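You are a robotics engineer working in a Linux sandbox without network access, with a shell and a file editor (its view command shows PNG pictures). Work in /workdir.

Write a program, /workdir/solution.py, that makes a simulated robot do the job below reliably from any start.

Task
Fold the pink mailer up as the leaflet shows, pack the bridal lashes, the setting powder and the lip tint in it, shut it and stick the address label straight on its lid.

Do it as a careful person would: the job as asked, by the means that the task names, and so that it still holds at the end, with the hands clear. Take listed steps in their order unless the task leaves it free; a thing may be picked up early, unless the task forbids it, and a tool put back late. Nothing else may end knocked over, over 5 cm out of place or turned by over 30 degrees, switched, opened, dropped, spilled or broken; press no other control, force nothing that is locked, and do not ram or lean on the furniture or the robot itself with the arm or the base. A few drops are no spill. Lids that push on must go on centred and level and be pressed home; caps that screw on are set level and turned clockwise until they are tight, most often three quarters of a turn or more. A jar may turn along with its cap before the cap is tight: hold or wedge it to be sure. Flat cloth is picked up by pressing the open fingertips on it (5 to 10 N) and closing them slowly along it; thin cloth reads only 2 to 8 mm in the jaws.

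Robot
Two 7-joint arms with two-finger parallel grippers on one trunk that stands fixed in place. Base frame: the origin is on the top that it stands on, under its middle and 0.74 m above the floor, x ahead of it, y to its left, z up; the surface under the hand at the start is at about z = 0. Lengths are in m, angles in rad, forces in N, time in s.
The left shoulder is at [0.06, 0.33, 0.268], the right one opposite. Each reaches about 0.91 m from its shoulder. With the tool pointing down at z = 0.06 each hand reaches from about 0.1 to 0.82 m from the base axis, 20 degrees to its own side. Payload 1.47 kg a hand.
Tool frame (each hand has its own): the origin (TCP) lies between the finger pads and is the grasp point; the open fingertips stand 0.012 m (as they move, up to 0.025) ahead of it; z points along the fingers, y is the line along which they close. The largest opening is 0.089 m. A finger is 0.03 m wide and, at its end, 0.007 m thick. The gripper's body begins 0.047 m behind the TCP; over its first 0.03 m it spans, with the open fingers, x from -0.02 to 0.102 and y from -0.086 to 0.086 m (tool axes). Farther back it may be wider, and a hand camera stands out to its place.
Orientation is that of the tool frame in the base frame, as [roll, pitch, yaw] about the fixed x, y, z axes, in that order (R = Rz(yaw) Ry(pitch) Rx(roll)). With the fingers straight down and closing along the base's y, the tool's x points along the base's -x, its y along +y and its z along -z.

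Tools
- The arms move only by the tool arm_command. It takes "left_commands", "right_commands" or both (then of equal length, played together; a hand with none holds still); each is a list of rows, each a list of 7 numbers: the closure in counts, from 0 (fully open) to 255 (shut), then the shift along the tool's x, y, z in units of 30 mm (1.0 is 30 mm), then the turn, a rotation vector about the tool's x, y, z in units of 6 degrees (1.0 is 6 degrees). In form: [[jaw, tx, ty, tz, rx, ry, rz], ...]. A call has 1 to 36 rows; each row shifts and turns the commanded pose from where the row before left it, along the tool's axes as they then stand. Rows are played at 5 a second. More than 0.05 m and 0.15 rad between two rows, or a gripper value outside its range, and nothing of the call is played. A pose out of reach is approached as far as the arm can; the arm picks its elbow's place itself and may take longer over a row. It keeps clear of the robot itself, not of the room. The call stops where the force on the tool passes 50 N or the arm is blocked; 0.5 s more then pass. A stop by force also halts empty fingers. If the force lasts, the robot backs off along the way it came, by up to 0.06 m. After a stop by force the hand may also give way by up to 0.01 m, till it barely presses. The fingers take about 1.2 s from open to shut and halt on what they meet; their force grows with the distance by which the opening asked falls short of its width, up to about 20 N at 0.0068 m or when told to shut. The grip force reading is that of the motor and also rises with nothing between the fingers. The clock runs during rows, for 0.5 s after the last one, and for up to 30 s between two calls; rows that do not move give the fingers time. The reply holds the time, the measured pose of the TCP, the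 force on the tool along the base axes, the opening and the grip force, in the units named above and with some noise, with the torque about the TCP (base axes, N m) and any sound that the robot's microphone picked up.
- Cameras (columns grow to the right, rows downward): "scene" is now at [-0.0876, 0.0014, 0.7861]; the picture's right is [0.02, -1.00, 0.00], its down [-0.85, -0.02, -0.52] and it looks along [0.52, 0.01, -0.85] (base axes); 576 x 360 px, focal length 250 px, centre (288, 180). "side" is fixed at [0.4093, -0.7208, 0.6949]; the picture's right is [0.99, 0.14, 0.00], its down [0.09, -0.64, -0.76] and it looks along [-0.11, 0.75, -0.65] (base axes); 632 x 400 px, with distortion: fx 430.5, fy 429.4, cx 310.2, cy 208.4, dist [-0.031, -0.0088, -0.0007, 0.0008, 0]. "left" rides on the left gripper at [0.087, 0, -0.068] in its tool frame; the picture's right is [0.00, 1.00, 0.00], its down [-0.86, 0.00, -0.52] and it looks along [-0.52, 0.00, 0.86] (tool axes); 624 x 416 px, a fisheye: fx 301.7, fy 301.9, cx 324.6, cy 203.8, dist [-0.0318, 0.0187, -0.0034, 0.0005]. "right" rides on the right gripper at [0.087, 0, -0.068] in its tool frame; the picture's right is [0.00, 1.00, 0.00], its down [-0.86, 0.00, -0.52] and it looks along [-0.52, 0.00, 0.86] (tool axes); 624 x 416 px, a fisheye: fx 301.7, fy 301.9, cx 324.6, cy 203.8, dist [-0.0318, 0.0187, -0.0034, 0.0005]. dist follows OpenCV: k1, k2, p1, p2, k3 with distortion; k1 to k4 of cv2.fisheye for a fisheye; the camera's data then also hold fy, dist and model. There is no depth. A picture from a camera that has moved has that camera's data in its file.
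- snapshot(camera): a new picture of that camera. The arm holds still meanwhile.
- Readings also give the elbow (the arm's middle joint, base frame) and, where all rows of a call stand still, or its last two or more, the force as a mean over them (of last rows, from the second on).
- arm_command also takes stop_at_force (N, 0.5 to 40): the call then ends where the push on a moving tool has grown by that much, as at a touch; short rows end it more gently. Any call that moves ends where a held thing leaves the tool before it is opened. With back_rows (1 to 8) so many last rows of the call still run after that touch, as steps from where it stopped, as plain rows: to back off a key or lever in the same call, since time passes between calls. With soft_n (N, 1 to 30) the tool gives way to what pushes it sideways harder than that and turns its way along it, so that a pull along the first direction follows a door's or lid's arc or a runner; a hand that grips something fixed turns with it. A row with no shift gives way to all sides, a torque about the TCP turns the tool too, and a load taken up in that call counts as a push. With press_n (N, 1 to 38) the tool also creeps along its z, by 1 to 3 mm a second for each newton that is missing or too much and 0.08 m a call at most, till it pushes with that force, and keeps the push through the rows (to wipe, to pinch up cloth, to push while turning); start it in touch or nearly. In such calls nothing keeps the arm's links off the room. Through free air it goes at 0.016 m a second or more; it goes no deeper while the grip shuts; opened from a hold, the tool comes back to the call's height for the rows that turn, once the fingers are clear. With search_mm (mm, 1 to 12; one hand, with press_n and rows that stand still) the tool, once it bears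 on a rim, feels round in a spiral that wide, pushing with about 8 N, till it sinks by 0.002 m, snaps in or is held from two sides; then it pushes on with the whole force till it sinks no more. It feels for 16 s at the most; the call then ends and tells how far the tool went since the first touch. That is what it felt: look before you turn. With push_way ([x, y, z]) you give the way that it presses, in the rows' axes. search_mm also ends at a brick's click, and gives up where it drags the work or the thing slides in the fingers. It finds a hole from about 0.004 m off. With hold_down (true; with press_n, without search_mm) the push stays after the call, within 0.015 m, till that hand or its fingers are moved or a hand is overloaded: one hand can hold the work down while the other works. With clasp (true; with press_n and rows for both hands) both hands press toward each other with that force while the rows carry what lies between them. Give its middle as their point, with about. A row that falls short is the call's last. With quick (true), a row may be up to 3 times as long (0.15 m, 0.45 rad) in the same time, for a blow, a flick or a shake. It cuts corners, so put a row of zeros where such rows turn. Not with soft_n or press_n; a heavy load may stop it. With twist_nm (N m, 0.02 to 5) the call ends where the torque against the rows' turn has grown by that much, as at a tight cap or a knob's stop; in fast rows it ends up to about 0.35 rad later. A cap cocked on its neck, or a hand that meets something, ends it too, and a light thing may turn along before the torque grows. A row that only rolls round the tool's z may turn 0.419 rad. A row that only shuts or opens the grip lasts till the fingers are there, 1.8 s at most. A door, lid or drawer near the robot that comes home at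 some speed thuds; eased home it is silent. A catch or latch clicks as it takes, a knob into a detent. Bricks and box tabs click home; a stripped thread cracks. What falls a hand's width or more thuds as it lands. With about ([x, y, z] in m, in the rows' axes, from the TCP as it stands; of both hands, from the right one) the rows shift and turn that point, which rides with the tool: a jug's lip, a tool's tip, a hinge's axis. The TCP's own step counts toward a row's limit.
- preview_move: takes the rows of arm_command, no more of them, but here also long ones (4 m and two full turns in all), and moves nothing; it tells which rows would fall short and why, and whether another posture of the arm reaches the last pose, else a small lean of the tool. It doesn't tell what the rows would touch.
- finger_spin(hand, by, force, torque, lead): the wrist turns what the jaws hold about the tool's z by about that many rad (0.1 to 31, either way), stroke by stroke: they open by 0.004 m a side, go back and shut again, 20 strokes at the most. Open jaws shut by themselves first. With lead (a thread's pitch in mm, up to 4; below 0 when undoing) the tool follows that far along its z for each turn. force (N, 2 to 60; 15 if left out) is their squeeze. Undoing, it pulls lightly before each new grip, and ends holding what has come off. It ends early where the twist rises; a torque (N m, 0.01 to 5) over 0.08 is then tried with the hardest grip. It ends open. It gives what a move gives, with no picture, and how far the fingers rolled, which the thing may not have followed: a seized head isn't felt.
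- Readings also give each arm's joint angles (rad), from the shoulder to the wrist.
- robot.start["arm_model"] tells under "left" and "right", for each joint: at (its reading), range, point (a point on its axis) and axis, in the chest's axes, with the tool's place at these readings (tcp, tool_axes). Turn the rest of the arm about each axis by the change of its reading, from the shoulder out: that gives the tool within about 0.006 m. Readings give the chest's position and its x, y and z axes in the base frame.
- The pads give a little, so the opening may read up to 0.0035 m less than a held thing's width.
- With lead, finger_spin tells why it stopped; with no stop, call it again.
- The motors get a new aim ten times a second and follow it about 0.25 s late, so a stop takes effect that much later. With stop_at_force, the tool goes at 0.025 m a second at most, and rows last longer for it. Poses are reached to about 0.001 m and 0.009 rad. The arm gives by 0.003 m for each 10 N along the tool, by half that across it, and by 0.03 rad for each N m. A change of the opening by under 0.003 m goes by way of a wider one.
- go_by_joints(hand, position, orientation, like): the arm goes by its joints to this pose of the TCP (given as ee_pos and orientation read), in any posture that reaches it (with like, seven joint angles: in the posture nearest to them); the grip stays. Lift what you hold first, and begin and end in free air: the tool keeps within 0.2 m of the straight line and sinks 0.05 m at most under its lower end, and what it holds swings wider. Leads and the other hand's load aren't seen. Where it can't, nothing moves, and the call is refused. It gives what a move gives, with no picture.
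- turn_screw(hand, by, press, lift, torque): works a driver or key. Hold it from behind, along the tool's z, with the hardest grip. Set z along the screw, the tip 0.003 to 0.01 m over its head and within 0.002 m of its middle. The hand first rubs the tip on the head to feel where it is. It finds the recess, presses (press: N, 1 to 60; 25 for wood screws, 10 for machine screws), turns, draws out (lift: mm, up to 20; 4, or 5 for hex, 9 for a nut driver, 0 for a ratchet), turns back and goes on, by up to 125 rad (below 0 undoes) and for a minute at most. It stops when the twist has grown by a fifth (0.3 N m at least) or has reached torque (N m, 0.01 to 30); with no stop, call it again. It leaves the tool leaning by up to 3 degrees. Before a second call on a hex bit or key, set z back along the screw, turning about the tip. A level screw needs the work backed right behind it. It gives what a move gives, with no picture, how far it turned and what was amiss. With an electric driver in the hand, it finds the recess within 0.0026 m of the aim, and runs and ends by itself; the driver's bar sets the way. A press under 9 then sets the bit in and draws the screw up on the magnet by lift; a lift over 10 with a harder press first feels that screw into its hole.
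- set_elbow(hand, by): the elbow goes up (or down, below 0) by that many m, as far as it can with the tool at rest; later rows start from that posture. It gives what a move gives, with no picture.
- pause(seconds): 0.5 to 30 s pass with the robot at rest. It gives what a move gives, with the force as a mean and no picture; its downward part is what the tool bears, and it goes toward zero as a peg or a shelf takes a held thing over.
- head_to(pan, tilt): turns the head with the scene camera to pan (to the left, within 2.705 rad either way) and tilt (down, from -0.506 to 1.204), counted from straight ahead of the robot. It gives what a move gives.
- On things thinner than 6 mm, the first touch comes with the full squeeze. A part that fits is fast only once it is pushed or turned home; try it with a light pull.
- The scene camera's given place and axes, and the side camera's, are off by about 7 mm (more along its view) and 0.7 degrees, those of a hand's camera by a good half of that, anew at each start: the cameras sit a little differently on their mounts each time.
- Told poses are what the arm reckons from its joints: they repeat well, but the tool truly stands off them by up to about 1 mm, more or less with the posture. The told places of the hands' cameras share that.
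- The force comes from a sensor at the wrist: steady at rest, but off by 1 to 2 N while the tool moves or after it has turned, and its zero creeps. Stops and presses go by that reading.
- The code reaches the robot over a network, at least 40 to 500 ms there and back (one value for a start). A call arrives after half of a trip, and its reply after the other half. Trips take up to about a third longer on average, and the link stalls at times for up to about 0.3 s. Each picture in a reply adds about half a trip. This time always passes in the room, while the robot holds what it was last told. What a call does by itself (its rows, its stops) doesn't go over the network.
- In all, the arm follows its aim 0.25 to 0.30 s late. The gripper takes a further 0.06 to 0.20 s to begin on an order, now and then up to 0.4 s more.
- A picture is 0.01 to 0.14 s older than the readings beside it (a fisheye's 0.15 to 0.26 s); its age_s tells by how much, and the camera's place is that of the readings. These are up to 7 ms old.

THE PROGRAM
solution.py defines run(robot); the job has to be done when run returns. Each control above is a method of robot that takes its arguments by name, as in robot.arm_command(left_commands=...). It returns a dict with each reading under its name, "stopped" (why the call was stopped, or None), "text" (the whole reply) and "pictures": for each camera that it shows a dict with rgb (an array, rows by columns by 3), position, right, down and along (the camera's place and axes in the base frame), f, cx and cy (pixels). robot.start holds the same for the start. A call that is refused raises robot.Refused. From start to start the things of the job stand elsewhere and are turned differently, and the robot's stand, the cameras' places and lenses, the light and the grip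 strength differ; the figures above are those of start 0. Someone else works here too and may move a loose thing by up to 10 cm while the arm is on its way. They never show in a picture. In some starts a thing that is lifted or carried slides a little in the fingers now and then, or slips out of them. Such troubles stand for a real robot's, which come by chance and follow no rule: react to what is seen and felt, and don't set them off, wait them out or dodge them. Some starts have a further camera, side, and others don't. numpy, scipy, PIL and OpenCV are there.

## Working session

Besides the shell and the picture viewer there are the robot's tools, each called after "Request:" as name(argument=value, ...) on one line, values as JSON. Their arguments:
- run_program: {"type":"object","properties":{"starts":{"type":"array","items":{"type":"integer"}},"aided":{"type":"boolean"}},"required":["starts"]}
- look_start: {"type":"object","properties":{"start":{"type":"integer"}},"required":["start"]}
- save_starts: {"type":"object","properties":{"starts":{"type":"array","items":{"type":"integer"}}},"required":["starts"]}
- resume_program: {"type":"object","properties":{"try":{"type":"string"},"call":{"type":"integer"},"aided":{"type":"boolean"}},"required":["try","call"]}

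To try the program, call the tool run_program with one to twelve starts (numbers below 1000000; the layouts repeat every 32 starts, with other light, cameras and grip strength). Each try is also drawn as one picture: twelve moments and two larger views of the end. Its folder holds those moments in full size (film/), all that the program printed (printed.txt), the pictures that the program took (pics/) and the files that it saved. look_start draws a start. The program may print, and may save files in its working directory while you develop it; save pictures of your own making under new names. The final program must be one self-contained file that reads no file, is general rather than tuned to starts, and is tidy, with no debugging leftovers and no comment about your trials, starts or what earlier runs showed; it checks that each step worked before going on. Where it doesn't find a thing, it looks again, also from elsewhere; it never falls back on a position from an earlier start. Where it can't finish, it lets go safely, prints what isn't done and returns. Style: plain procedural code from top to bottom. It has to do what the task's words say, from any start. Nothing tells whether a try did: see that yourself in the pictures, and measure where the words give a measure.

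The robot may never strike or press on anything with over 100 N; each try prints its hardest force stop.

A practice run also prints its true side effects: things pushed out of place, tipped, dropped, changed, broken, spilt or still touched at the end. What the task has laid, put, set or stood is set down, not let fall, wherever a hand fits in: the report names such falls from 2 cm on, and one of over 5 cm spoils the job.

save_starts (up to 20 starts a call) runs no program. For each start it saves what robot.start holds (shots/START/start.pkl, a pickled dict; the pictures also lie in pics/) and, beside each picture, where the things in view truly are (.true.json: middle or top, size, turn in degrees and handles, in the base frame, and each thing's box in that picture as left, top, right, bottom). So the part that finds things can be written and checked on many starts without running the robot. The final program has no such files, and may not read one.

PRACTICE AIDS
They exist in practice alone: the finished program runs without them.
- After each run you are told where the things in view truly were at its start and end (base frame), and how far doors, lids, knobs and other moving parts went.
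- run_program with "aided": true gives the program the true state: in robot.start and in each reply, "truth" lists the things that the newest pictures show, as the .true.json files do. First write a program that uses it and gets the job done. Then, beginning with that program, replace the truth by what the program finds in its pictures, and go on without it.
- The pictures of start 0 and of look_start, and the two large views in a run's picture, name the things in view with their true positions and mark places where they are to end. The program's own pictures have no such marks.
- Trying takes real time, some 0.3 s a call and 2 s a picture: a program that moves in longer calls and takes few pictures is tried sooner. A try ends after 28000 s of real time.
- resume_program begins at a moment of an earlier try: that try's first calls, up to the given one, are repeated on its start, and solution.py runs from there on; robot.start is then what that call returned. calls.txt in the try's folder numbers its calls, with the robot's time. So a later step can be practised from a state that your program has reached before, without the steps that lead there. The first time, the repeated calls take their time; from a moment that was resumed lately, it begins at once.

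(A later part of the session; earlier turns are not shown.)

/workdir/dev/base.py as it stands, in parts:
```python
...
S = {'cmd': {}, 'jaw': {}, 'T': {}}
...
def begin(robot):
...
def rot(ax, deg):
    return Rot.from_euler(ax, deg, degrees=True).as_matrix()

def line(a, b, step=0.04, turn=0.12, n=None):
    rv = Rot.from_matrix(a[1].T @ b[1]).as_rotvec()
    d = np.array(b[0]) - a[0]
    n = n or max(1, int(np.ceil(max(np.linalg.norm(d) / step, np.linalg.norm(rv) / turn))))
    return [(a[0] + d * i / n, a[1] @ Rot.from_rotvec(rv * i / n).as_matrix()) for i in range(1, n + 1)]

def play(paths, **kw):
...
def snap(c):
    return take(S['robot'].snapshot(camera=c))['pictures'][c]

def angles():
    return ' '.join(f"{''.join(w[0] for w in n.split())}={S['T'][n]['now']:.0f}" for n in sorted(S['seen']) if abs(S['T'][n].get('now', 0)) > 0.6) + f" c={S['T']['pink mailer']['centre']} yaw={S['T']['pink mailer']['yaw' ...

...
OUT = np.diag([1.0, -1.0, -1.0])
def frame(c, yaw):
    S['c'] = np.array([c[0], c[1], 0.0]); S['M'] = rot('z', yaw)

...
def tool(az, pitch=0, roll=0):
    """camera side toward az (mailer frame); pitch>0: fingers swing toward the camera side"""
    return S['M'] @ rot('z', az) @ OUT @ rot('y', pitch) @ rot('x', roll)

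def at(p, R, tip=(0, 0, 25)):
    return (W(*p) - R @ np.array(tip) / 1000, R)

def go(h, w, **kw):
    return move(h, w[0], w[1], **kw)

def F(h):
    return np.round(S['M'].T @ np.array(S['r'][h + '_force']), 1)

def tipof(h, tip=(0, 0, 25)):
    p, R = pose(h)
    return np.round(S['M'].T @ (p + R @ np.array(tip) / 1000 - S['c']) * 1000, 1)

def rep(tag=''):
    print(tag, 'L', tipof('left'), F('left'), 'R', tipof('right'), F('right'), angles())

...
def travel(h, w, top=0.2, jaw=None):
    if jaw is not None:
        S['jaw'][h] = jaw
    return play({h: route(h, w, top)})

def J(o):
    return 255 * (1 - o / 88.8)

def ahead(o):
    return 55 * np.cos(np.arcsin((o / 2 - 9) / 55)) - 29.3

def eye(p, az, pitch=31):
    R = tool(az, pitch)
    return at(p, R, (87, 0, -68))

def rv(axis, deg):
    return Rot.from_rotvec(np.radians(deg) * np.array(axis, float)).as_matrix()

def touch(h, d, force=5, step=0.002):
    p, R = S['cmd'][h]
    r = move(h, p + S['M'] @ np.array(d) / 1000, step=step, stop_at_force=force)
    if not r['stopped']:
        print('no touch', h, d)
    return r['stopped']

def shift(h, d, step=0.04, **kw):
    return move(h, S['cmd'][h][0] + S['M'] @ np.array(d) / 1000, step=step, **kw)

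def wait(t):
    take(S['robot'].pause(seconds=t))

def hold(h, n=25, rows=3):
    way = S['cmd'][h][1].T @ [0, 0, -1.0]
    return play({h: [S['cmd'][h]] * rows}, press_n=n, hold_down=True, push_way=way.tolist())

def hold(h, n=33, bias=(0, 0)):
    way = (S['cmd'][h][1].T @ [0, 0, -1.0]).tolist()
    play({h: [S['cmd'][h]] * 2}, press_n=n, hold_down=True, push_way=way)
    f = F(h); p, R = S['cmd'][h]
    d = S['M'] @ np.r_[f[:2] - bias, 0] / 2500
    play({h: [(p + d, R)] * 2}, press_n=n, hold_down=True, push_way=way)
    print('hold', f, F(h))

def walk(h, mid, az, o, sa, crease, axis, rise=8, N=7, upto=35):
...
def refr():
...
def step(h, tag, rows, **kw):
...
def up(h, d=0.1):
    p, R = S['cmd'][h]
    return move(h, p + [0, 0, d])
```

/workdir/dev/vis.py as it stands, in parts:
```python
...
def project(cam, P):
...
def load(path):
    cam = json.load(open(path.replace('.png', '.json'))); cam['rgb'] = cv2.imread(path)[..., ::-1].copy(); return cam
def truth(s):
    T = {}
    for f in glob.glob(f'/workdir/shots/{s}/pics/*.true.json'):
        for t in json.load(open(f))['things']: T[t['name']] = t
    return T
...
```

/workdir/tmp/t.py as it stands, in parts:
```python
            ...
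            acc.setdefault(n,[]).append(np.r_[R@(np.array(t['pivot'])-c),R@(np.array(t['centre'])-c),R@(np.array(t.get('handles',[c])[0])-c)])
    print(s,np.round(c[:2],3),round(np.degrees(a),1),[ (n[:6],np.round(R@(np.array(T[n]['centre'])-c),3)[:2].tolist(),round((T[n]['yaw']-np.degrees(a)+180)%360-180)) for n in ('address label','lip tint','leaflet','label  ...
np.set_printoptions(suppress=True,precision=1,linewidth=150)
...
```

Request:
run_program(starts=[0], aided=true)

```text
start 0: the program ran to its end; ended at 35 s after 15 calls; force stops 0; side effects: none; picture: runs/021_start0/film.png
truly, at the start (base frame, m): pink mailer middle [0.304, 0.05, 0.002], turned 94.0 degrees; bridal lashes middle [0.377, -0.289, 0.013], turned 89.0 degrees; pink mailer inside top [0.3, 0.05, 0.003], turned 94.0 degrees; setting powder middle [0.221, -0.285, 0.013], turned 89.0 degrees; lip tint middle [0.299, -0.287, 0.014], turned 89.0 degrees; address label middle [0.313, 0.386, 0.076], turned 79.0 degrees; pink mailer right front ear middle [0.381, 0.168, 0.002], turned to -0.0 degrees (shut 90.0, open 0.0); pink mailer front wall middle [0.39, 0.056, 0.002], turned to 0.0 degrees (shut 90.0, open 0.0); pink mailer right outer wall middle [0.296, 0.178, 0.002], turned to -0.0 degrees (shut 90.0, open 0.0); order tray middle [0.297, -0.287, 0.006], turned 89.0 degrees; pink mailer right wall top middle [0.294, 0.215, 0.002], turned to -0.0 degrees (shut 90.0, open 0.0); pink mailer left inner wall middle [0.317, -0.152, 0.002], turned to -0.0 degrees (shut 90.0, open 0.0); pink mailer right inner wall middle [0.291, 0.252, 0.002], turned to -0.0 degrees (shut 90.0, open 0.0); pink mailer left front ear middle [0.396, -0.057, 0.002], turned to -0.0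 degrees (shut 90.0, open 0.0); pink mailer left wall top middle [0.315, -0.116, 0.002], turned to -0.0 degrees (shut 90.0, open 0.0); pink mailer right back ear middle [0.213, 0.157, 0.002], turned to 0.0 degrees (shut 90.0, open 0.0)
truly, at the end (base frame, m): pink mailer middle [0.304, 0.05, 0.002], turned 94.0 degrees; bridal lashes middle [0.377, -0.289, 0.013], turned 89.0 degrees; pink mailer inside top [0.3, 0.05, 0.003], turned 94.0 degrees; setting powder middle [0.221, -0.285, 0.013], turned 89.0 degrees; lip tint middle [0.299, -0.287, 0.014], turned 89.0 degrees; address label middle [0.313, 0.386, 0.076], turned 79.0 degrees; pink mailer left wall top middle [0.315, -0.116, 0.002], turned to -0.0 degrees (shut 90.0, open 0.0); pink mailer left outer wall middle [0.313, -0.078, 0.002], turned to -0.0 degrees (shut 90.0, open 0.0); pink mailer left inner wall middle [0.317, -0.152, 0.002], turned to -0.0 degrees (shut 90.0, open 0.0); pink mailer left front ear middle [0.396, -0.057, 0.002], turned to -0.0 degrees (shut 90.0, open 0.0); pink mailer left back ear middle [0.227, -0.068, 0.002], turned to 0.0 degrees (shut 90.0, open 0.0); pink mailer front wall middle [0.39, 0.056, 0.002], turned to 0.0 degrees (shut 90.0, open 0.0); order tray middle [0.297, -0.287, 0.006], turned 89.0 degrees; pink mailer back wall middle [0.218, 0.044, 0.002], turned to -0.0 degrees (shut 90.0, open 0.0); pink mailer left lid wing middle [0.142, -0.068, 0.002], turned to 0.0 degrees (shut 90.0, open 0.0); pink mailer lid middle [0.134, 0.039, 0.002], turned to -0.0 degrees (shut 90.0, open 0.0)
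truly, parts that move: pink mailer right front ear turns from 90 (shut) to 0 (open) degrees: -0 at the start, -0 to -0 on the way, -0 at the end; pink mailer front wall turns from 90 (shut) to 0 (open) degrees: 0 at the start, 0 to 0 on the way, 0 at the end; pink mailer right outer wall turns from 90 (shut) to 0 (open) degrees: -0 at the start, -0 to -0 on the way, -0 at the end; pink mailer right wall top turns from 90 (shut) to 0 (open) degrees: -0 at the start, -0 to -0 on the way, -0 at the end; pink mailer left inner wall turns from 90 (shut) to 0 (open) degrees: -0 at the start, -0 to -0 on the way, -0 at the end; pink mailer right inner wall turns from 90 (shut) to 0 (open) degrees: -0 at the start, -0 to -0 on the way, -0 at the end; pink mailer left front ear turns from 90 (shut) to 0 (open) degrees: -0 at the start, -0 to -0 on the way, -0 at the end; pink mailer left wall top turns from 90 (shut) to 0 (open) degrees: -0 at the start, -0 to -0 on the way, -0 at the end
0 0 [0.3508, -0.1, 0.2267] [3.14, 0.003, -1.573] 0.0
0 40 [0.3508, -0.1, 0.2267] [3.14, 0.003, -1.573] 0.0399
0 88.8 [0.3508, -0.1, 0.2266] [3.14, 0.003, -1.573] 0.0888
-90 0 [0.3503, -0.0993, 0.2267] [3.14, 0.0, -0.005] 0.0
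```

View /workdir/tmp/a.png

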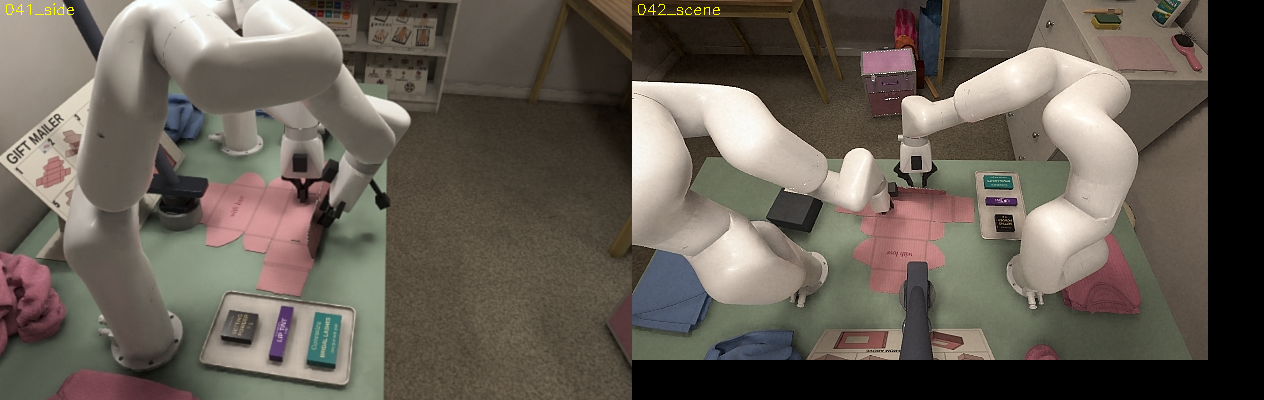

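```bash
cd /workdir && cat > tmp/r.py <<'EOF'
import sys; sys.path.insert(0,'dev')
from vis import *
fs=sorted(glob.glob('runs/021_start0/pics/*left.png'))[1:]
ims=[]
for i,f in enumerate(fs):
    cam=load(f); px=2.2
    xr=(-95,95) if i<3 else (-80,120)
    X,Z=np.meshgrid(np.arange(*xr,1/px),np.arange(190,-35,-1/px))
    P=np.stack([0.3508+X/1000,-0.1+X*0+(0.008 if i<3 else 0),0.2267+Z/1000],-1)
    uv=project(cam,P).astype(np.float32)
    im=cv2.remap(cam['rgb'],uv[...,0],uv[...,1],cv2.INTER_CUBIC)[...,::-1]
    im=(255*(im/255.)**0.55).astype(np.uint8).copy()
    for x in range(-80,121,20):
        for z in range(-20,190,20):
            q=(int((x-xr[0])*px),int((190-z)*px)); cv2.circle(im,q,1,(0,0,255),-1)
            if x==-80: cv2.putText(im,str(z),q,0,0.35,(255,0,0),1)
            if z==180: cv2.putText(im,str(x),q,0,0.35,(255,0,0),1)
    ims.append(cv2.copyMakeBorder(im,0,0,0,445-im.shape[1],0))
cv2.imwrite('tmp/a.png',np.vstack([np.hstack(ims[:2]),np.hstack(ims[2:])]))
EOF
python3 tmp/r.py
```

```text
(no output)
```

View /workdir/tmp/a.png

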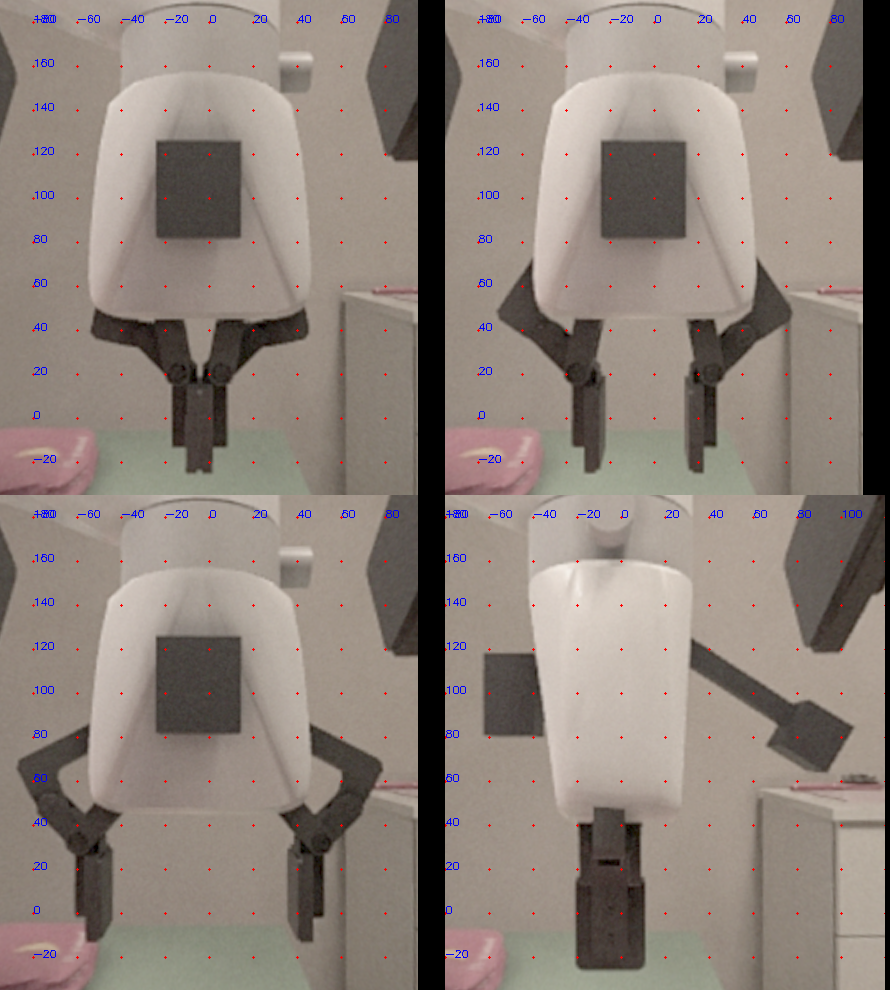

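```bash
cd /workdir
python3 - <<'EOF'
import sys; sys.path.insert(0,'dev')
from vis import *
for s in range(32):
    T=truth(s); m=T['pink mailer']; c=np.array(m['centre']); a=np.radians(m['yaw'])
    R=np.array([[np.cos(a),np.sin(a),0],[-np.sin(a),np.cos(a),0]])
    def rel(p): return tuple(int(v) for v in np.round(R@(np.array(p)-c)*1000))
    o=f"{s:2d} {c[0]:.2f},{c[1]:+.2f} {m['yaw']:4.0f} "
    for n,k in (('order tray','tray'),('label feeder','feed'),('address label','lab'),('leaflet','leaf')):
        if n in T and not (k=='lab' and 'label feeder' in T): o+=f" {k}{rel(T[n]['centre'])}{(T[n]['yaw']-m['yaw']+180)%360-180:+.0f}"
    o+=f" L{rel((0.06,0.33,0))} R{rel((0.06,-0.33,0))} P{rel((0,0,0))}"
    print(o.replace(', ',','))
print(sorted({n for s in range(32) for n in truth(s) if 'mailer' not in n}))
print([ (truth(s).get('leaflet') or {}).get('size') for s in (0,6,7)])
EOF
```

```text
 0 0.30,+0.05   94  tray(-336,30)-5 lab(335,-32)-15 L(296,224) R(-362,270) P(-29,307)
 1 0.28,-0.05  103  lab(310,-192)-42 L(423,129) R(-220,278) P(115,262)
 2 0.22,-0.01   83  tray(-370,-156)-82 lab(391,-17)+43 L(319,200) R(-336,120) P(-16,220)
 3 0.27,+0.04   69  tray(-304,-138)+21 lab(355,105)+21 L(189,302) R(-427,65) P(-140,240)
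 4 0.24,-0.08   63  lab(402,104)+7 L(282,347) R(-306,47) P(-39,251)
 5 0.28,-0.07   62  lab(381,53)+32 L(253,378) R(-330,68) P(-66,276)
 6 0.11,+0.14  -86  lab(320,-63)+1 leaf(29,443)-3 L(-198,-39) R(460,-85) P(127,-122)
 7 0.09,+0.16  -98  tray(-382,-24)+10 lab(315,54)+35 leaf(-154,485)+5 L(-169,-49) R(485,43) P(166,-62)
 8 0.12,+0.17  -79  tray(-322,53)-13 lab(300,-166)-12 leaf(60,456)-11 L(-173,-26) R(475,-152) P(139,-148)
 9 0.11,-0.17  -79  lab(277,-141)-31 leaf(37,466)-21 L(-496,48) R(152,-78) P(-184,-74)
10 0.29,+0.07  112  tray(-430,89)+70 lab(300,-170)-8 L(328,118) R(-284,365) P(44,297)
11 0.08,-0.17  -89  feed(311,-25)-17 leaf(-29,458)+4 L(-504,-7) R(156,-19) P(-175,-73)
12 0.30,+0.09  110  tray(-351,132)-20 lab(237,-199)-23 L(312,141) R(-308,367) P(22,310)
13 0.26,+0.02   75  tray(-350,-94)+16 lab(297,63)+32 L(247,273) R(-391,102) P(-88,246)
14 0.22,-0.03  116  lab(318,-229)-8 L(394,-12) R(-200,278) P(123,187)
15 0.31,+0.06  109  tray(-329,131)-19 lab(302,-186)+5 L(334,152) R(-290,367) P(41,316)
16 0.13,+0.17  -60  tray(-294,141)-30 lab(310,-224)-9 L(-178,22) R(394,-308) P(78,-195)
17 0.31,+0.01  119  tray(-354,129)+65 lab(277,-144)-65 L(400,68) R(-177,388) P(140,280)
18 0.07,+0.16  -88  feed(326,77)+21 leaf(-5,455)+10 L(-166,-3) R(493,-26) P(161,-75)
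19 0.11,+0.16  -65  tray(-349,143)-23 lab(228,-186)-22 leaf(122,413)-23 L(-172,24) R(426,-255) P(102,-170)
20 0.21,+0.06   97  tray(-413,-8)+91 lab(347,-123)-4 L(284,114) R(-371,195) P(-36,214)
21 0.29,-0.01  117  lab(245,-241)-1 L(408,56) R(-180,356) P(141,259)
22 0.32,-0.00   60  tray(-346,-177)+30 feed(248,136)+34 L(160,387) R(-412,57) P(-156,274)
23 0.12,-0.16 -108  feed(313,96)+26 leaf(-170,372)+27 L(-446,-210) R(182,-6) P(-114,-165)
24 0.18,+0.03   93  tray(-395,-66)+89 lab(369,-122)-10 L(309,109) R(-350,144) P(-17,186)
25 0.26,-0.02   96  lab(338,-80)-13 L(365,164) R(-291,233) P(43,258)
26 0.31,+0.03  116  tray(-283,143)-26 lab(291,-176)-38 L(384,94) R(-209,383) P(114,293)
27 0.24,-0.06   73  lab(397,73)+29 L(322,284) R(-309,91) P(-11,244)
28 0.28,+0.04   84  tray(-380,-14)+7 lab(326,1)+13 L(260,249) R(-396,180) P(-74,274)
29 0.13,-0.14 -107  lab(370,5)+34 leaf(-146,392)+13 L(-431,-202) R(200,-9) P(-98,-163)
30 0.29,-0.05   88  lab(353,-41)+29 L(376,242) R(-284,219) P(44,291)
31 0.33,+0.07  126  tray(-282,218)+143 lab(223,-202)-40 L(373,62) R(-161,450) P(141,304)
['address label', 'bridal lashes', 'folded pyjama top', 'folded shorts', 'label feeder', 'leaflet', 'lip tint', 'order tray', 'pyjama top', 'setting powder', 'shorts']
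[None, [0.42, 0.193, 0.265], [0.42, 0.193, 0.265]]
```

```bash
cd /workdir && cat > dev/e1.py <<'EOF'

def run(robot):
    begin(robot)
    frame((0.304, 0.05), 93.7)
    travel('left', eye((0, 60, 300), 0)); snap('left')
    travel('left', at((-15, -27, 9), tool(0, 0, 47)), 0.12, 255)
    p, R = S['cmd']['left']
    play({'left': [(p, R)] * 3 + line((p, R), (p + [0.02, 0.025, 0], R), 0.006)}, press_n=12, push_way=(R.T @ [0, 0, -1.0]).tolist()); rep('drag')
    up('left', 0.004); refr()
    go('left', at((-15, -27, 8), tool(0, 0, 47)))
    hold('left', bias=(0, -3))
    w = walk('right', (-111.5, 202), 108.7, 40, 1, (0, 51.5, 1.5), (1, 0, 0), rise=8, N=6, upto=30); rep('walked')
    step('right', '90', [w(a, 8 + (a - 30) / 60 * 9, press=1) for a in np.arange(40, 91, 10)])
    def ov(a): return w(a, 0, press=22)
    step('right', '130', [ov(a) for a in (100, 110, 120, 130)])
    step('right', '140', [ov(a) for a in (135, 140)])
    snap('side'); snap('scene'); wait(5); rep()
    step('right', 'rel', [ov(a) for a in (125, 110, 95)] + [w(a, 17) for a in (80, 70)])
    shift('right', (-80, 0, 30))
    up('left', 0.02)
    go('left', at((50, -10, 20), tool(0, 0, 0)))
    go('left', at((50, -10, 20), tool(-90, 0, 0)))
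    go('left', at((55, 24, 6), tool(-90, 0, 0)))
    hold('left', bias=(0, 3)); refr()
    travel('right', at((-200, -140, 150), tool(-90)))
    w = walk('right', (-45, -120.3), -90, 44, 1, (0, -51.5, 1.5), (-1, 0, 0)); rep('walked')
    step('right', '90', [w(a, 8 + (a - 35) / 55 * 9, pitch=(a - 35) / 55 * 25) for a in np.arange(40, 91, 10)])
    def ov(a): return w(a, 0, press=17, pitch=25)
    step('right', '138', [ov(a) for a in (100, 110, 120, 130, 138)])
    snap('side'); snap('scene'); wait(5)
    step('right', 'rel', [ov(a) for a in (125, 110, 95)] + [w(a, 17, pitch=25) for a in (80, 65)])
    snap('side'); snap('scene')
EOF
cat dev/base.py dev/e1.py > solution.py
```

```text
(no output)
```

Request:
run_program(starts=[0], aided=true)

```text
start 0: the program ran to its end; ended at 81 s after 40 calls; force stops 0; side effects: gift is still touched; picture: runs/022_start0/film.png
truly, at the start (base frame, m): pink mailer middle [0.304, 0.05, 0.002], turned 94.0 degrees; bridal lashes middle [0.377, -0.289, 0.013], turned 89.0 degrees; pink mailer inside top [0.3, 0.05, 0.003], turned 94.0 degrees; setting powder middle [0.221, -0.285, 0.013], turned 89.0 degrees; lip tint middle [0.299, -0.287, 0.014], turned 89.0 degrees; address label middle [0.313, 0.386, 0.076], turned 79.0 degrees; pink mailer right front ear middle [0.381, 0.168, 0.002], turned to -0.0 degrees (shut 90.0, open 0.0); pink mailer front wall middle [0.39, 0.056, 0.002], turned to 0.0 degrees (shut 90.0, open 0.0); pink mailer right outer wall middle [0.296, 0.178, 0.002], turned to -0.0 degrees (shut 90.0, open 0.0); order tray middle [0.297, -0.287, 0.006], turned 89.0 degrees; pink mailer right wall top middle [0.294, 0.215, 0.002], turned to -0.0 degrees (shut 90.0,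 open 0.0); pink mailer left inner wall middle [0.317, -0.152, 0.002], turned to -0.0 degrees (shut 90.0, open 0.0); pink mailer right inner wall middle [0.291, 0.252, 0.002], turned to -0.0 degrees (shut 90.0, open 0.0); pink mailer left front ear middle [0.396, -0.057, 0.002], turned to -0.0 degrees (shut 90.0, open 0.0); pink mailer left wall top middle [0.315, -0.116, 0.002], turned to -0.0 degrees (shut 90.0, open 0.0); pink mailer right back ear middle [0.213, 0.157, 0.002], turned to 0.0 degrees (shut 90.0, open 0.0)
truly, at the end (base frame, m): pink mailer middle [0.314, 0.068, 0.002], turned 95.0 degrees; bridal lashes middle [0.377, -0.289, 0.013], turned 89.0 degrees; pink mailer inside top [0.31, 0.068, 0.003], turned 95.0 degrees; setting powder middle [0.221, -0.285, 0.013], turned 89.0 degrees; lip tint middle [0.299, -0.287, 0.014], turned 89.0 degrees; address label middle [0.313, 0.386, 0.076], turned 79.0 degrees; pink mailer front wall middle [0.372, 0.073, 0.035], turned to 79.1 degrees (shut 90.0, open 0.0); pink mailer right outer wall middle [0.303, 0.196, 0.002], turned to 0.1 degrees (shut 90.0, open 0.0); pink mailer left front ear middle [0.382, -0.039, 0.034], turned to -1.3 degrees (shut 90.0, open 0.0); pink mailer right front ear middle [0.362, 0.185, 0.034], turned to -1.3 degrees (shut 90.0, open 0.0); pink mailer right back ear middle [0.22, 0.173, 0.002], turned to 0.2 degrees (shut 90.0, open 0.0); pink mailer back wall middle [0.228, 0.061, 0.002], turned to 0.0 degrees (shut 90.0, open 0.0); pink mailer right wall top middle [0.3, 0.233, 0.002], turned to -0.0 degrees (shut 90.0, open 0.0); pink mailer left outer wall middle [0.325, -0.059, 0.002], turned to 0.0 degrees (shut 90.0, open 0.0); pink mailer right inner wall middle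 [0.296, 0.27, 0.002], turned to -0.0 degrees (shut 90.0, open 0.0); pink mailer right lid wing middle [0.136, 0.16, 0.002], turned to 0.2 degrees (shut 90.0, open 0.0)
truly, parts that move: pink mailer right front ear turns from 90 (shut) to 0 (open) degrees: -0 at the start, -2.5 to -0 on the way, -1.3 at the end; pink mailer front wall turns from 90 (shut) to 0 (open) degrees: 0 at the start, 0 to 135.8 on the way, 79.1 at the end; pink mailer right outer wall turns from 90 (shut) to 0 (open) degrees: -0 at the start, -0 to 0.1 on the way, 0.1 at the end; pink mailer right wall top turns from 90 (shut) to 0 (open) degrees: -0 at the start, -0 to -0 on the way, -0 at the end; pink mailer left inner wall turns from 90 (shut) to 0 (open) degrees: -0 at the start, -0 to -0 on the way, -0 at the end; pink mailer right inner wall turns from 90 (shut) to 0 (open) degrees: -0 at the start, -0 to -0 on the way, -0 at the end; pink mailer left front ear turns from 90 (shut) to 0 (open) degrees: -0 at the start, -2.5 to -0 on the way, -1.3 at the end; pink mailer left wall top turns from 90 (shut) to 0 (open) degrees: -0 at the start, -0 to -0 on the way, -0 at the end
drag L [  4.4 -47.1   6.6] [-2.1  3.3 12. ] R [-317.5  -57.1  296.5] [-0.2 -0.2 -0.2]  c=[0.322, 0.068, 0.002] yaw=95.0 tilt=0
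frame [0.3227 0.0697] 95.17
hold [ 6.6  8.2 35.2] [-0.1 -0.3 28.7]
walk z 0.7 drift [ 1.1 -2.3 -0.5]
walked L [-13.  -28.3   6.1] [ 1.3  0.6 33.7] R [-113.5  195.8   67. ] [-0.6  0.3 -0.1] llw=1 c=[0.323, 0.07, 0.002] yaw=95.0 tilt=0
90 L [-13.  -28.3   6.1] [ 0.9  0.7 34. ] R [-106.3   68.5  135.8] [-0.5 -0.6 -0.3]  c=[0.323, 0.07, 0.002] yaw=95.0 tilt=0
130 L [-13.  -28.3   6.1] [ 1.   0.7 33.8] R [-101.1  -14.9  103.2] [-0.9 -0.8  0.1]  c=[0.323, 0.07, 0.002] yaw=95.0 tilt=0
140 L [-13.  -28.3   6.1] [ 0.8  0.6 33.7] R [-100.6  -31.    87.8] [-0.7 -0.3 -0.1]  c=[0.323, 0.07, 0.002] yaw=95.0 tilt=0
 L [-13.  -28.3   6.1] [ 0.9  0.5 33.9] R [-101.   -31.1   87.2] [-0.8 -0.6  0.1]  c=[0.323, 0.07, 0.002] yaw=95.0 tilt=0
rel L [-13.  -28.3   6.1] [ 1.4  0.5 34.1] R [-108.2  120.9  126.3] [-0.8 -0.6 -0.3] llw=1 c=[0.323, 0.07, 0.002] yaw=95.0 tilt=0
hold [10.5  0.8 36.3] [ 0.5  4.9 31.7]
frame [0.315 0.068] 96.0
walk z 1.2 drift [-0.8  0.9 -0.5]
walked L [56.3 13.5  1.7] [ 0.4  4.3 31.7] R [ -45.8 -124.    31.5] [-0.6 -4.8 -1. ] fw=34 c=[0.314, 0.068, 0.002] yaw=95.0 tilt=0
90 L [56.3 13.5  1.7] [ 0.4  4.5 31.5] R [-43.9 -57.3  49.1] [ 0.8 -2.3  0.8] fw=99 c=[0.314, 0.068, 0.002] yaw=95.0 tilt=0
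138 L [56.3 13.5  1.7] [ 0.7  4.6 31.7] R [-44.  -27.2  32.8] [ 1.3 -3.6  2.8] fw=135 lfe=-1 rfe=-1 c=[0.314, 0.068, 0.002] yaw=95.0 tilt=0
rel L [56.4 13.5  1.7] [ 0.7  4.6 32.1] R [-44.1 -86.5  41.5] [0.2 0.5 0.6] fw=79 lfe=-1 rfe=-1 c=[0.314, 0.068, 0.002] yaw=95.0 tilt=0
```

```bash
cd /workdir && head -16 runs/022_start0/calls.txt | tr '\n' ';'; cat > dev/e2.py <<'EOF'

def run(robot):
    begin(robot)
    frame((0.3227, 0.0697), 95.17)
    h = 'right'
    R = tool(90); tip = (-16, 0, 25)
    travel(h, at((-95, 225, 10), R, tip), 0.12, 255)
    for x in (-95, -105, -115, -125, -135, -143):
        y = 212 - (-x - 6 - 82) * 0.34 + 7
        go(h, at((x, y + 8, 1.5), R, tip)); go(h, at((x, y, 1.5), R, tip))
        touch(h, (0, -25, 0), 4, 0.002); print('far', tipof(h, tip), F(h)); shift(h, (0, 10, 0))
    R = tool(180)
    travel(h, at((-150, 190, 8), R, tip), 0.05)
    for y, x in ((180, 141), (155, 138), (145, 130), (135, 119), (127, 110), (118, 120), (111, 130), (90, 136)):
        go(h, at((-148, y, 1.5), R, tip)); go(h, at((-x - 12, y, 1.5), R, tip), stop_at_force=5, step=0.003)
        touch(h, (30, 0, 0), 4, 0.002); print('side', tipof(h, tip), F(h)); go(h, at((-148, y, 1.5), R, tip))
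    rep()
    r = play({h: [S['cmd'][h]] * 2}, press_n=6); print(r['text'])
EOF
cat dev/base.py dev/e2.py > solution.py
```

```text
1 7.9 s arm_command;2 9.4 s arm_command;3 9.6 s snapshot;4 12.7 s arm_command;5 15.2 s arm_command;6 16.1 s arm_command;7 17.1 s arm_command;8 18.2 s arm_command;9 19.4 s arm_command;10 22.5 s arm_command;11 24.1 s arm_command;12 25.0 s arm_command;13 29.2 s arm_command;14 31.1 s arm_command;15 32.6 s arm_command;16 33.8 s arm_command;
```

Request:
resume_program(try="runs/022_start0", call=9, aided=true)

```text
start 0: the program ran to its end; ended at 110 s after 60 calls; force stops 1, the hardest at 50 N; side effects: gift is still touched; picture: runs/023_start0/film.png
truly, at the start (base frame, m): pink mailer middle [0.304, 0.05, 0.002], turned 94.0 degrees; bridal lashes middle [0.377, -0.289, 0.013], turned 89.0 degrees; pink mailer inside top [0.3, 0.05, 0.003], turned 94.0 degrees; setting powder middle [0.221, -0.285, 0.013], turned 89.0 degrees; lip tint middle [0.299, -0.287, 0.014], turned 89.0 degrees; address label middle [0.313, 0.386, 0.076], turned 79.0 degrees; pink mailer right front ear middle [0.381, 0.168, 0.002], turned to -0.0 degrees (shut 90.0, open 0.0); pink mailer front wall middle [0.39, 0.056, 0.002], turned to 0.0 degrees (shut 90.0, open 0.0); pink mailer right outer wall middle [0.296, 0.178, 0.002], turned to -0.0 degrees (shut 90.0, open 0.0); order tray middle [0.297, -0.287, 0.006], turned 89.0 degrees; pink mailer right wall top middle [0.294, 0.215, 0.002], turned to -0.0 degrees (shut 90.0, open 0.0); pink mailer left inner wall middle [0.317, -0.152, 0.002], turned to -0.0 degrees (shut 90.0, open 0.0); pink mailer right inner wall middle [0.291, 0.252, 0.002], turned to -0.0 degrees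 (shut 90.0, open 0.0); pink mailer left front ear middle [0.396, -0.057, 0.002], turned to -0.0 degrees (shut 90.0, open 0.0); pink mailer left wall top middle [0.315, -0.116, 0.002], turned to -0.0 degrees (shut 90.0, open 0.0); pink mailer right back ear middle [0.213, 0.157, 0.002], turned to 0.0 degrees (shut 90.0, open 0.0)
truly, at the end (base frame, m): pink mailer middle [0.326, 0.083, 0.002], turned 92.0 degrees; bridal lashes middle [0.377, -0.289, 0.013], turned 89.0 degrees; pink mailer inside top [0.322, 0.083, 0.003], turned 92.0 degrees; setting powder middle [0.221, -0.285, 0.013], turned 89.0 degrees; lip tint middle [0.299, -0.287, 0.014], turned 89.0 degrees; address label middle [0.313, 0.386, 0.076], turned 79.0 degrees; pink mailer front wall middle [0.412, 0.086, 0.002], turned to 0.2 degrees (shut 90.0, open 0.0); pink mailer left back ear middle [0.246, -0.032, 0.002], turned to 0.0 degrees (shut 90.0, open 0.0); pink mailer left wall top middle [0.332, -0.083, 0.002], turned to -0.0 degrees (shut 90.0, open 0.0); pink mailer left inner wall middle [0.333, -0.12, 0.002], turned to -0.0 degrees (shut 90.0, open 0.0); pink mailer left front ear middle [0.415, -0.027, 0.002], turned to 0.0 degrees (shut 90.0, open 0.0); pink mailer left outer wall middle [0.331, -0.045, 0.002], turned to 0.0 degrees (shut 90.0, open 0.0); pink mailer left lid wing middle [0.16, -0.03, 0.002], turned to 0.0 degrees (shut 90.0, open 0.0); pink mailer back wall middle [0.24, 0.08, 0.002], turned to -0.0 degrees (shut 90.0, open 0.0); pink mailer right front ear middle [0.407, 0.198, 0.002], turned to 0.0 degrees (shut 90.0, open 0.0); pink mailer right outer wall middle [0.322, 0.211, 0.002], turned to 0.0 degrees (shut 90.0, open 0.0)
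truly, parts that move: pink mailer right front ear turns from 90 (shut) to 0 (open) degrees: -0 at the start, -0 to -0 on the way, 0 at the end; pink mailer front wall turns from 90 (shut) to 0 (open) degrees: 0 at the start, 0 to 0.2 on the way, 0.2 at the end; pink mailer right outer wall turns from 90 (shut) to 0 (open) degrees: -0 at the start, -0 to 0.1 on the way, 0 at the end; pink mailer right wall top turns from 90 (shut) to 0 (open) degrees: -0 at the start, -0 to -0 on the way, -0 at the end; pink mailer left inner wall turns from 90 (shut) to 0 (open) degrees: -0 at the start, -0 to -0 on the way, -0 at the end; pink mailer right inner wall turns from 90 (shut) to 0 (open) degrees: -0 at the start, -0 to -0 on the way, -0 at the end; pink mailer left front ear turns from 90 (shut) to 0 (open) degrees: -0 at the start, -0 to -0 on the way, 0 at the end; pink mailer left wall top turns from 90 (shut) to 0 (open) degrees: -0 at the start, -0 to -0 on the way, -0 at the end
far [-93.7 208.3   2.8] [-0.3 -1.4  2.8]
far [-106.3  205.4    0.5] [ 0.1  1.5 -0.2]
far [-114.8  202.3    0.8] [-0.3  1.3  0.3]
far [-124.5  197.6    3. ] [ 0.2 -0.5  0.8]
far [-135.2  198.2    0.1] [ 0.   0.  -0.1]
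far [-142.1  190.5    2.8] [ 0.7 -0.9  1.7]
side [-140.   181.2    0.9] [-0.4  0.   0.2]
side [-135.2  154.1    2.7] [1.6 0.2 2.2]
side [-127.4  145.4    2.5] [0.5 2.2 5.3]
   ! stopped in row 1 (right hand): the force on the tool passed its limit at 50 N (the readings are from after the stop); the commanded pose is now the measured one
side [-115.4  135.1    2.5] [0.6 1.5 3. ]
side [-123.7  126.6    0.3] [-0.3  0.1 -0.1]
side [-115.1  118.     1.1] [ 0.3 -0.3  0.1]
side [-125.   110.9    2.1] [-0.2  0.3 -0.2]
no touch right (30, 0, 0)
side [-118.    90.9    1.3] [-0.9 -0.4  0.1]
 L [-11.8 -28.2   6.7] [ 1.3 -0.1 -0.2] R [-163.9   90.     1.3] [-0.5 -0.3 -0.1]  c=[0.326, 0.083, 0.002] yaw=92.0 tilt=0
time_s: 109.9
left_ee_pos: [0.3699, 0.0622, 0.0239]
left_orientation: [-2.33, 0.004, 1.663]
left_force: [-0.1, 1.4, -0.2]
left_mean force: [-0.11, 1.46, -0.1]
left_ft_torque: [-0.1, 0.03, 0.17]
left_opening: 0.0
left_grasp_force: 13.0
left_joint angles: [0.436, 0.661, 0.056, 1.819, 0.386, 1.393, 1.937]
left_elbow: [0.2589, 0.2339, 0.4671]
right_ee_pos: [0.2479, -0.1014, 0.0248]
right_orientation: [-3.141, 0.0, -1.48]
right_force: [-2.9, -4.4, 11.4]
right_mean force: [-1.71, -2.61, 7.24]
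right_ft_torque: [0.02, 0.1, 0.01]
right_opening: 0.0
right_grasp_force: 15.1
right_joint angles: [0.258, -0.112, 0.672, 2.866, 0.194, 0.37, 2.227]
right_elbow: [0.0598, -0.296, 0.564]
right joints allow a turn about the tool's z of: [1.571, -5.411]
chest position: [0.0001, -0.0, 0.268]
chest axes: [[1.0, 0.0, 0.0001], [0.0, 1.0, 0.0], [-0.0001, 0.0, 1.0]]
head pan, tilt: [0.019, 1.025]
stops so far: 1, the hardest at 50 N
```

```bash
cd /workdir && cat >> dev/vis.py <<'EOF'
from scipy.ndimage import map_coordinates, gaussian_filter1d
from scipy.optimize import least_squares
from scipy.spatial.transform import Rotation as Rot
def moved(cam, x):
    c = dict(cam); A = np.array([cam['right'], cam['down'], cam['along']]).T
    c['position'] = np.array(cam['position']) + A @ x[:3] / 1000
    c['right'], c['down'], c['along'] = (A @ Rot.from_rotvec(np.radians(x[3:])).as_matrix()).T
    return c
def edges(cam, P, N, reach):
    im = cam['rgb'].astype(np.float32); g = im[..., 0] - im[..., 1]
    t = np.linspace(-reach, reach, 41)
    uv = project(cam, P[:, None] + N[:, None] * t[:, None] / 1000)
    v = map_coordinates(g, [uv[..., 1], uv[..., 0]], order=1, mode='nearest')
    hi, lo = np.median(v[:, :8], 1), np.median(v[:, -8:], 1)
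    u = np.clip((v - lo[:, None]) / np.maximum(hi - lo, 1)[:, None], 0, 1)
    pos = -reach + (np.clip((u - 0.3) / 0.55, 0, 1).sum(1) - 0.5) * (t[1] - t[0])
    ok = (hi > 25) & (lo < 0)
    return pos, ok
EOF
cat > tmp/r.py <<'EOF'
import sys; sys.path.insert(0,'dev')
from vis import *
H=[(12,-120.3),(89,-120.3),(91,-117),(111,-116),(135.5,-101),(135.5,-59),None,(138,-53),(162.3,-53),None,(163,-49.2),(236.4,-46.7),(236.4,-10),None,(236.4,10),(236.4,46.7),(163,49.2),None,(162.3,53),(138,53),None,(135.5,59),(135.5,101),(111,116),None,(120,142),(141,165),(141,192),(84,211.3),None,(77,224),(77,258),None,(53,282),(0,282)]
segs=[(np.array(a,float),np.array(b,float)) for a,b in zip(H,H[1:]) if a and b and np.hypot(a[0]-b[0],a[1]-b[1])>10]
P=[];N=[];I=[];U=[]
for i,(a,b) in enumerate(segs):
    L=np.linalg.norm(b-a); e=(b-a)/L
    for u in np.arange(3,L-2.9,1.5):
        for sx in (1,-1):
            p=a+e*u; P.append([sx*p[0],p[1],3]);N.append([sx*e[1],-e[0],0]);I.append(i);U.append(u/L)
M=Rot.from_euler('z',93.7,degrees=True).as_matrix()
P=np.array(P)@M.T/1000+[0.304,0.05,0];N=np.array(N)@M.T;I=np.array(I);U=np.array(U)
for f in ['runs/016_start0/pics/002_left.png',sorted(glob.glob('runs/018_start0/pics/*left.png'))[1],sorted(glob.glob('runs/022_start0/pics/*left.png'))[1]]:
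    cam=load(f); x=np.zeros(6)
    for reach in (14,8,5,4,4):
        c=moved(cam,x); pos,ok=edges(c,P,N,reach)
        uv=project(c,P+N*pos[:,None]/1000); tv=project(c,P+np.cross([0,0,1],N)/1000)-project(c,P); nv=np.c_[tv[:,1],-tv[:,0]]; nv/=np.linalg.norm(nv,axis=1)[:,None]
        x=least_squares(lambda x:((project(moved(cam,x),P)-uv)*nv).sum(1)[ok],x,loss='soft_l1',f_scale=0.3).x
    print(f,np.round(x,2),ok.mean())
    pos,ok=edges(moved(cam,x),P,N,4)
    o=[]
    for i,(a,b) in enumerate(segs):
        k=ok&(I==i)
        if k.sum()>8:
            r=least_squares(lambda q:q[0]*(1-U[k])+q[1]*U[k]-pos[k],[0,0],loss='soft_l1',f_scale=0.2).x
            o.append(f"{a[0]:.0f},{a[1]:.0f}>{b[0]:.0f},{b[1]:.0f}: {r[0]:+.1f} {r[1]:+.1f}")
    print(' | '.join(o))
EOF
python3 tmp/r.py; python3 tmp/t.py | tail -17 | grep -v left
```

```text
runs/016_start0/pics/002_left.png [ 2.94 -5.87 -7.56 -0.97  0.17 -0.1 ] 0.425
163,-49>236,-47: +0.1 -0.6 | 236,10>236,47: -0.1 -0.1 | 236,47>163,49: -0.6 +0.2 | 162,53>138,53: +0.3 +0.3 | 120,142>141,165: +1.0 +0.2 | 141,165>141,192: +0.3 +0.1 | 141,192>84,211: +0.3 +0.6 | 77,224>77,258: -0.3 -0.2 | 53,282>0,282: -0.4 -0.6
runs/018_start0/pics/003_left.png [ 2.91 -5.13 -7.09 -0.9   0.12 -0.14] 0.4488095238095238
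163,-49>236,-47: +0.1 -0.7 | 236,47>163,49: -0.6 +0.1 | 162,53>138,53: +0.3 +0.3 | 120,142>141,165: +1.1 +0.2 | 141,165>141,192: +0.1 -0.0 | 141,192>84,211: +0.1 +1.0 | 77,224>77,258: -0.2 -0.3 | 53,282>0,282: -0.5 -0.5
runs/022_start0/pics/004_left.png [-1.56  1.26 -8.04  0.06  0.91 -0.15] 0.39166666666666666
163,-49>236,-47: +0.1 -0.5 | 236,47>163,49: -0.5 +0.3 | 162,53>138,53: +0.3 +0.5 | 120,142>141,165: +0.9 +0.3 | 141,165>141,192: +0.3 +0.3 | 77,224>77,258: -0.3 -0.1 | 53,282>0,282: -0.1 -0.3
31 [0.329 0.065] 126.0 [('addres', [0.223, -0.202], -40), ('lip ti', [-0.28, 0.22], 143)] None
pink mailer back wall            [ 0.  51.5  2.  -0.1 86.2  2.   0.   0.   0. ]
pink mailer front wall           [  0.1 -51.8   2.    0.1 -85.9   2.    0.    0.    0. ]
pink mailer lid                  [ -0.  120.4   2.   -0.1 170.3   2.    0.    0.    0. ]
pink mailer right back ear       [ 90.   86.7   2.  112.8  84.5   2.  129.6  80.7   2. ]
pink mailer right front ear      [ 90.  -86.9   2.  112.7 -84.6   2.  129.3 -80.9   2. ]
pink mailer right inner wall     [169.3  -0.    2.  202.9  -0.    2.  229.2  -0.1   2. ]
pink mailer right lid wing       [ 82.  168.8   2.  107.4 169.8   2.  134.  179.    2. ]
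pink mailer right outer wall     [ 93.3  -0.    2.  128.   -0.2   2.    0.    0.    0. ]
pink mailer right wall top       [162.3  -0.2   2.  165.9  -0.2   2.    0.    0.    0. ]
pink mailer tuck flap            [ -0.1 220.1   2.    0.1 251.1   2.    0.  274.3   2. ]
```

```bash
cd /workdir && cat > dev/e2.py <<'EOF'

def run(robot):
    begin(robot)
    frame((0.3227, 0.0697), 95.17)
    h = 'right'; mid = np.array([-111.5, 202, 0]); az = 109.2; o = 40; sa = 1; crease = np.array([0, 51.5, 1.5]); axis = (1, 0, 0); rise = 8
    S['jaw'][h] = J(o)
    s = o / 2 + 2.3; t = ahead(o)
    n = np.array([np.cos(np.radians(az)), np.sin(np.radians(az)), 0])
    R0 = rot('z', az) @ OUT
    off = np.array([0, 0, 0.7])
    def w(alpha, lap, roll=0, yaw=0, press=0, pitch=0):
        Rf = rv(axis, alpha)
        R = Rf @ R0 @ rot('y', -(alpha + pitch)) @ rot('z', sa * yaw) @ rot('x', -sa * roll)
        p = crease + Rf @ (mid - n * (press - s * np.sin(np.radians(abs(yaw)))) - crease) + off
        return at(p, S['M'] @ R, (-16, 0, t - lap + s * np.tan(np.radians(roll))))
    roll = np.degrees(np.arcsin(rise / 2 / s)); a0 = 3
    rows = [w(0, 0, 0, 3, 0)] + [w(0, 0, roll * k, 3) for k in (0.5, 1)] + [w(0, 0, roll, y) for y in (0, -3)]
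    rows += [w(a0 * (1 + k), rise, roll * (1 - k), -3) for k in (0.5, 1)]
    rows += [w(a, rise) for a in (10, 14, 18)]
    for q in rows:
        play({h: [q]}, press_n=6, push_way=[-1, 0, 0])
        print(tipof(h, (-16, s, t)), tipof(h, (-16, -s, t)), F(h), S['r']['right_ft_torque'], angles()[:-40])
        if q is rows[2] or q is rows[4]: snap('right')
EOF
cat dev/base.py dev/e2.py > solution.py
```

```text
(no output)
```

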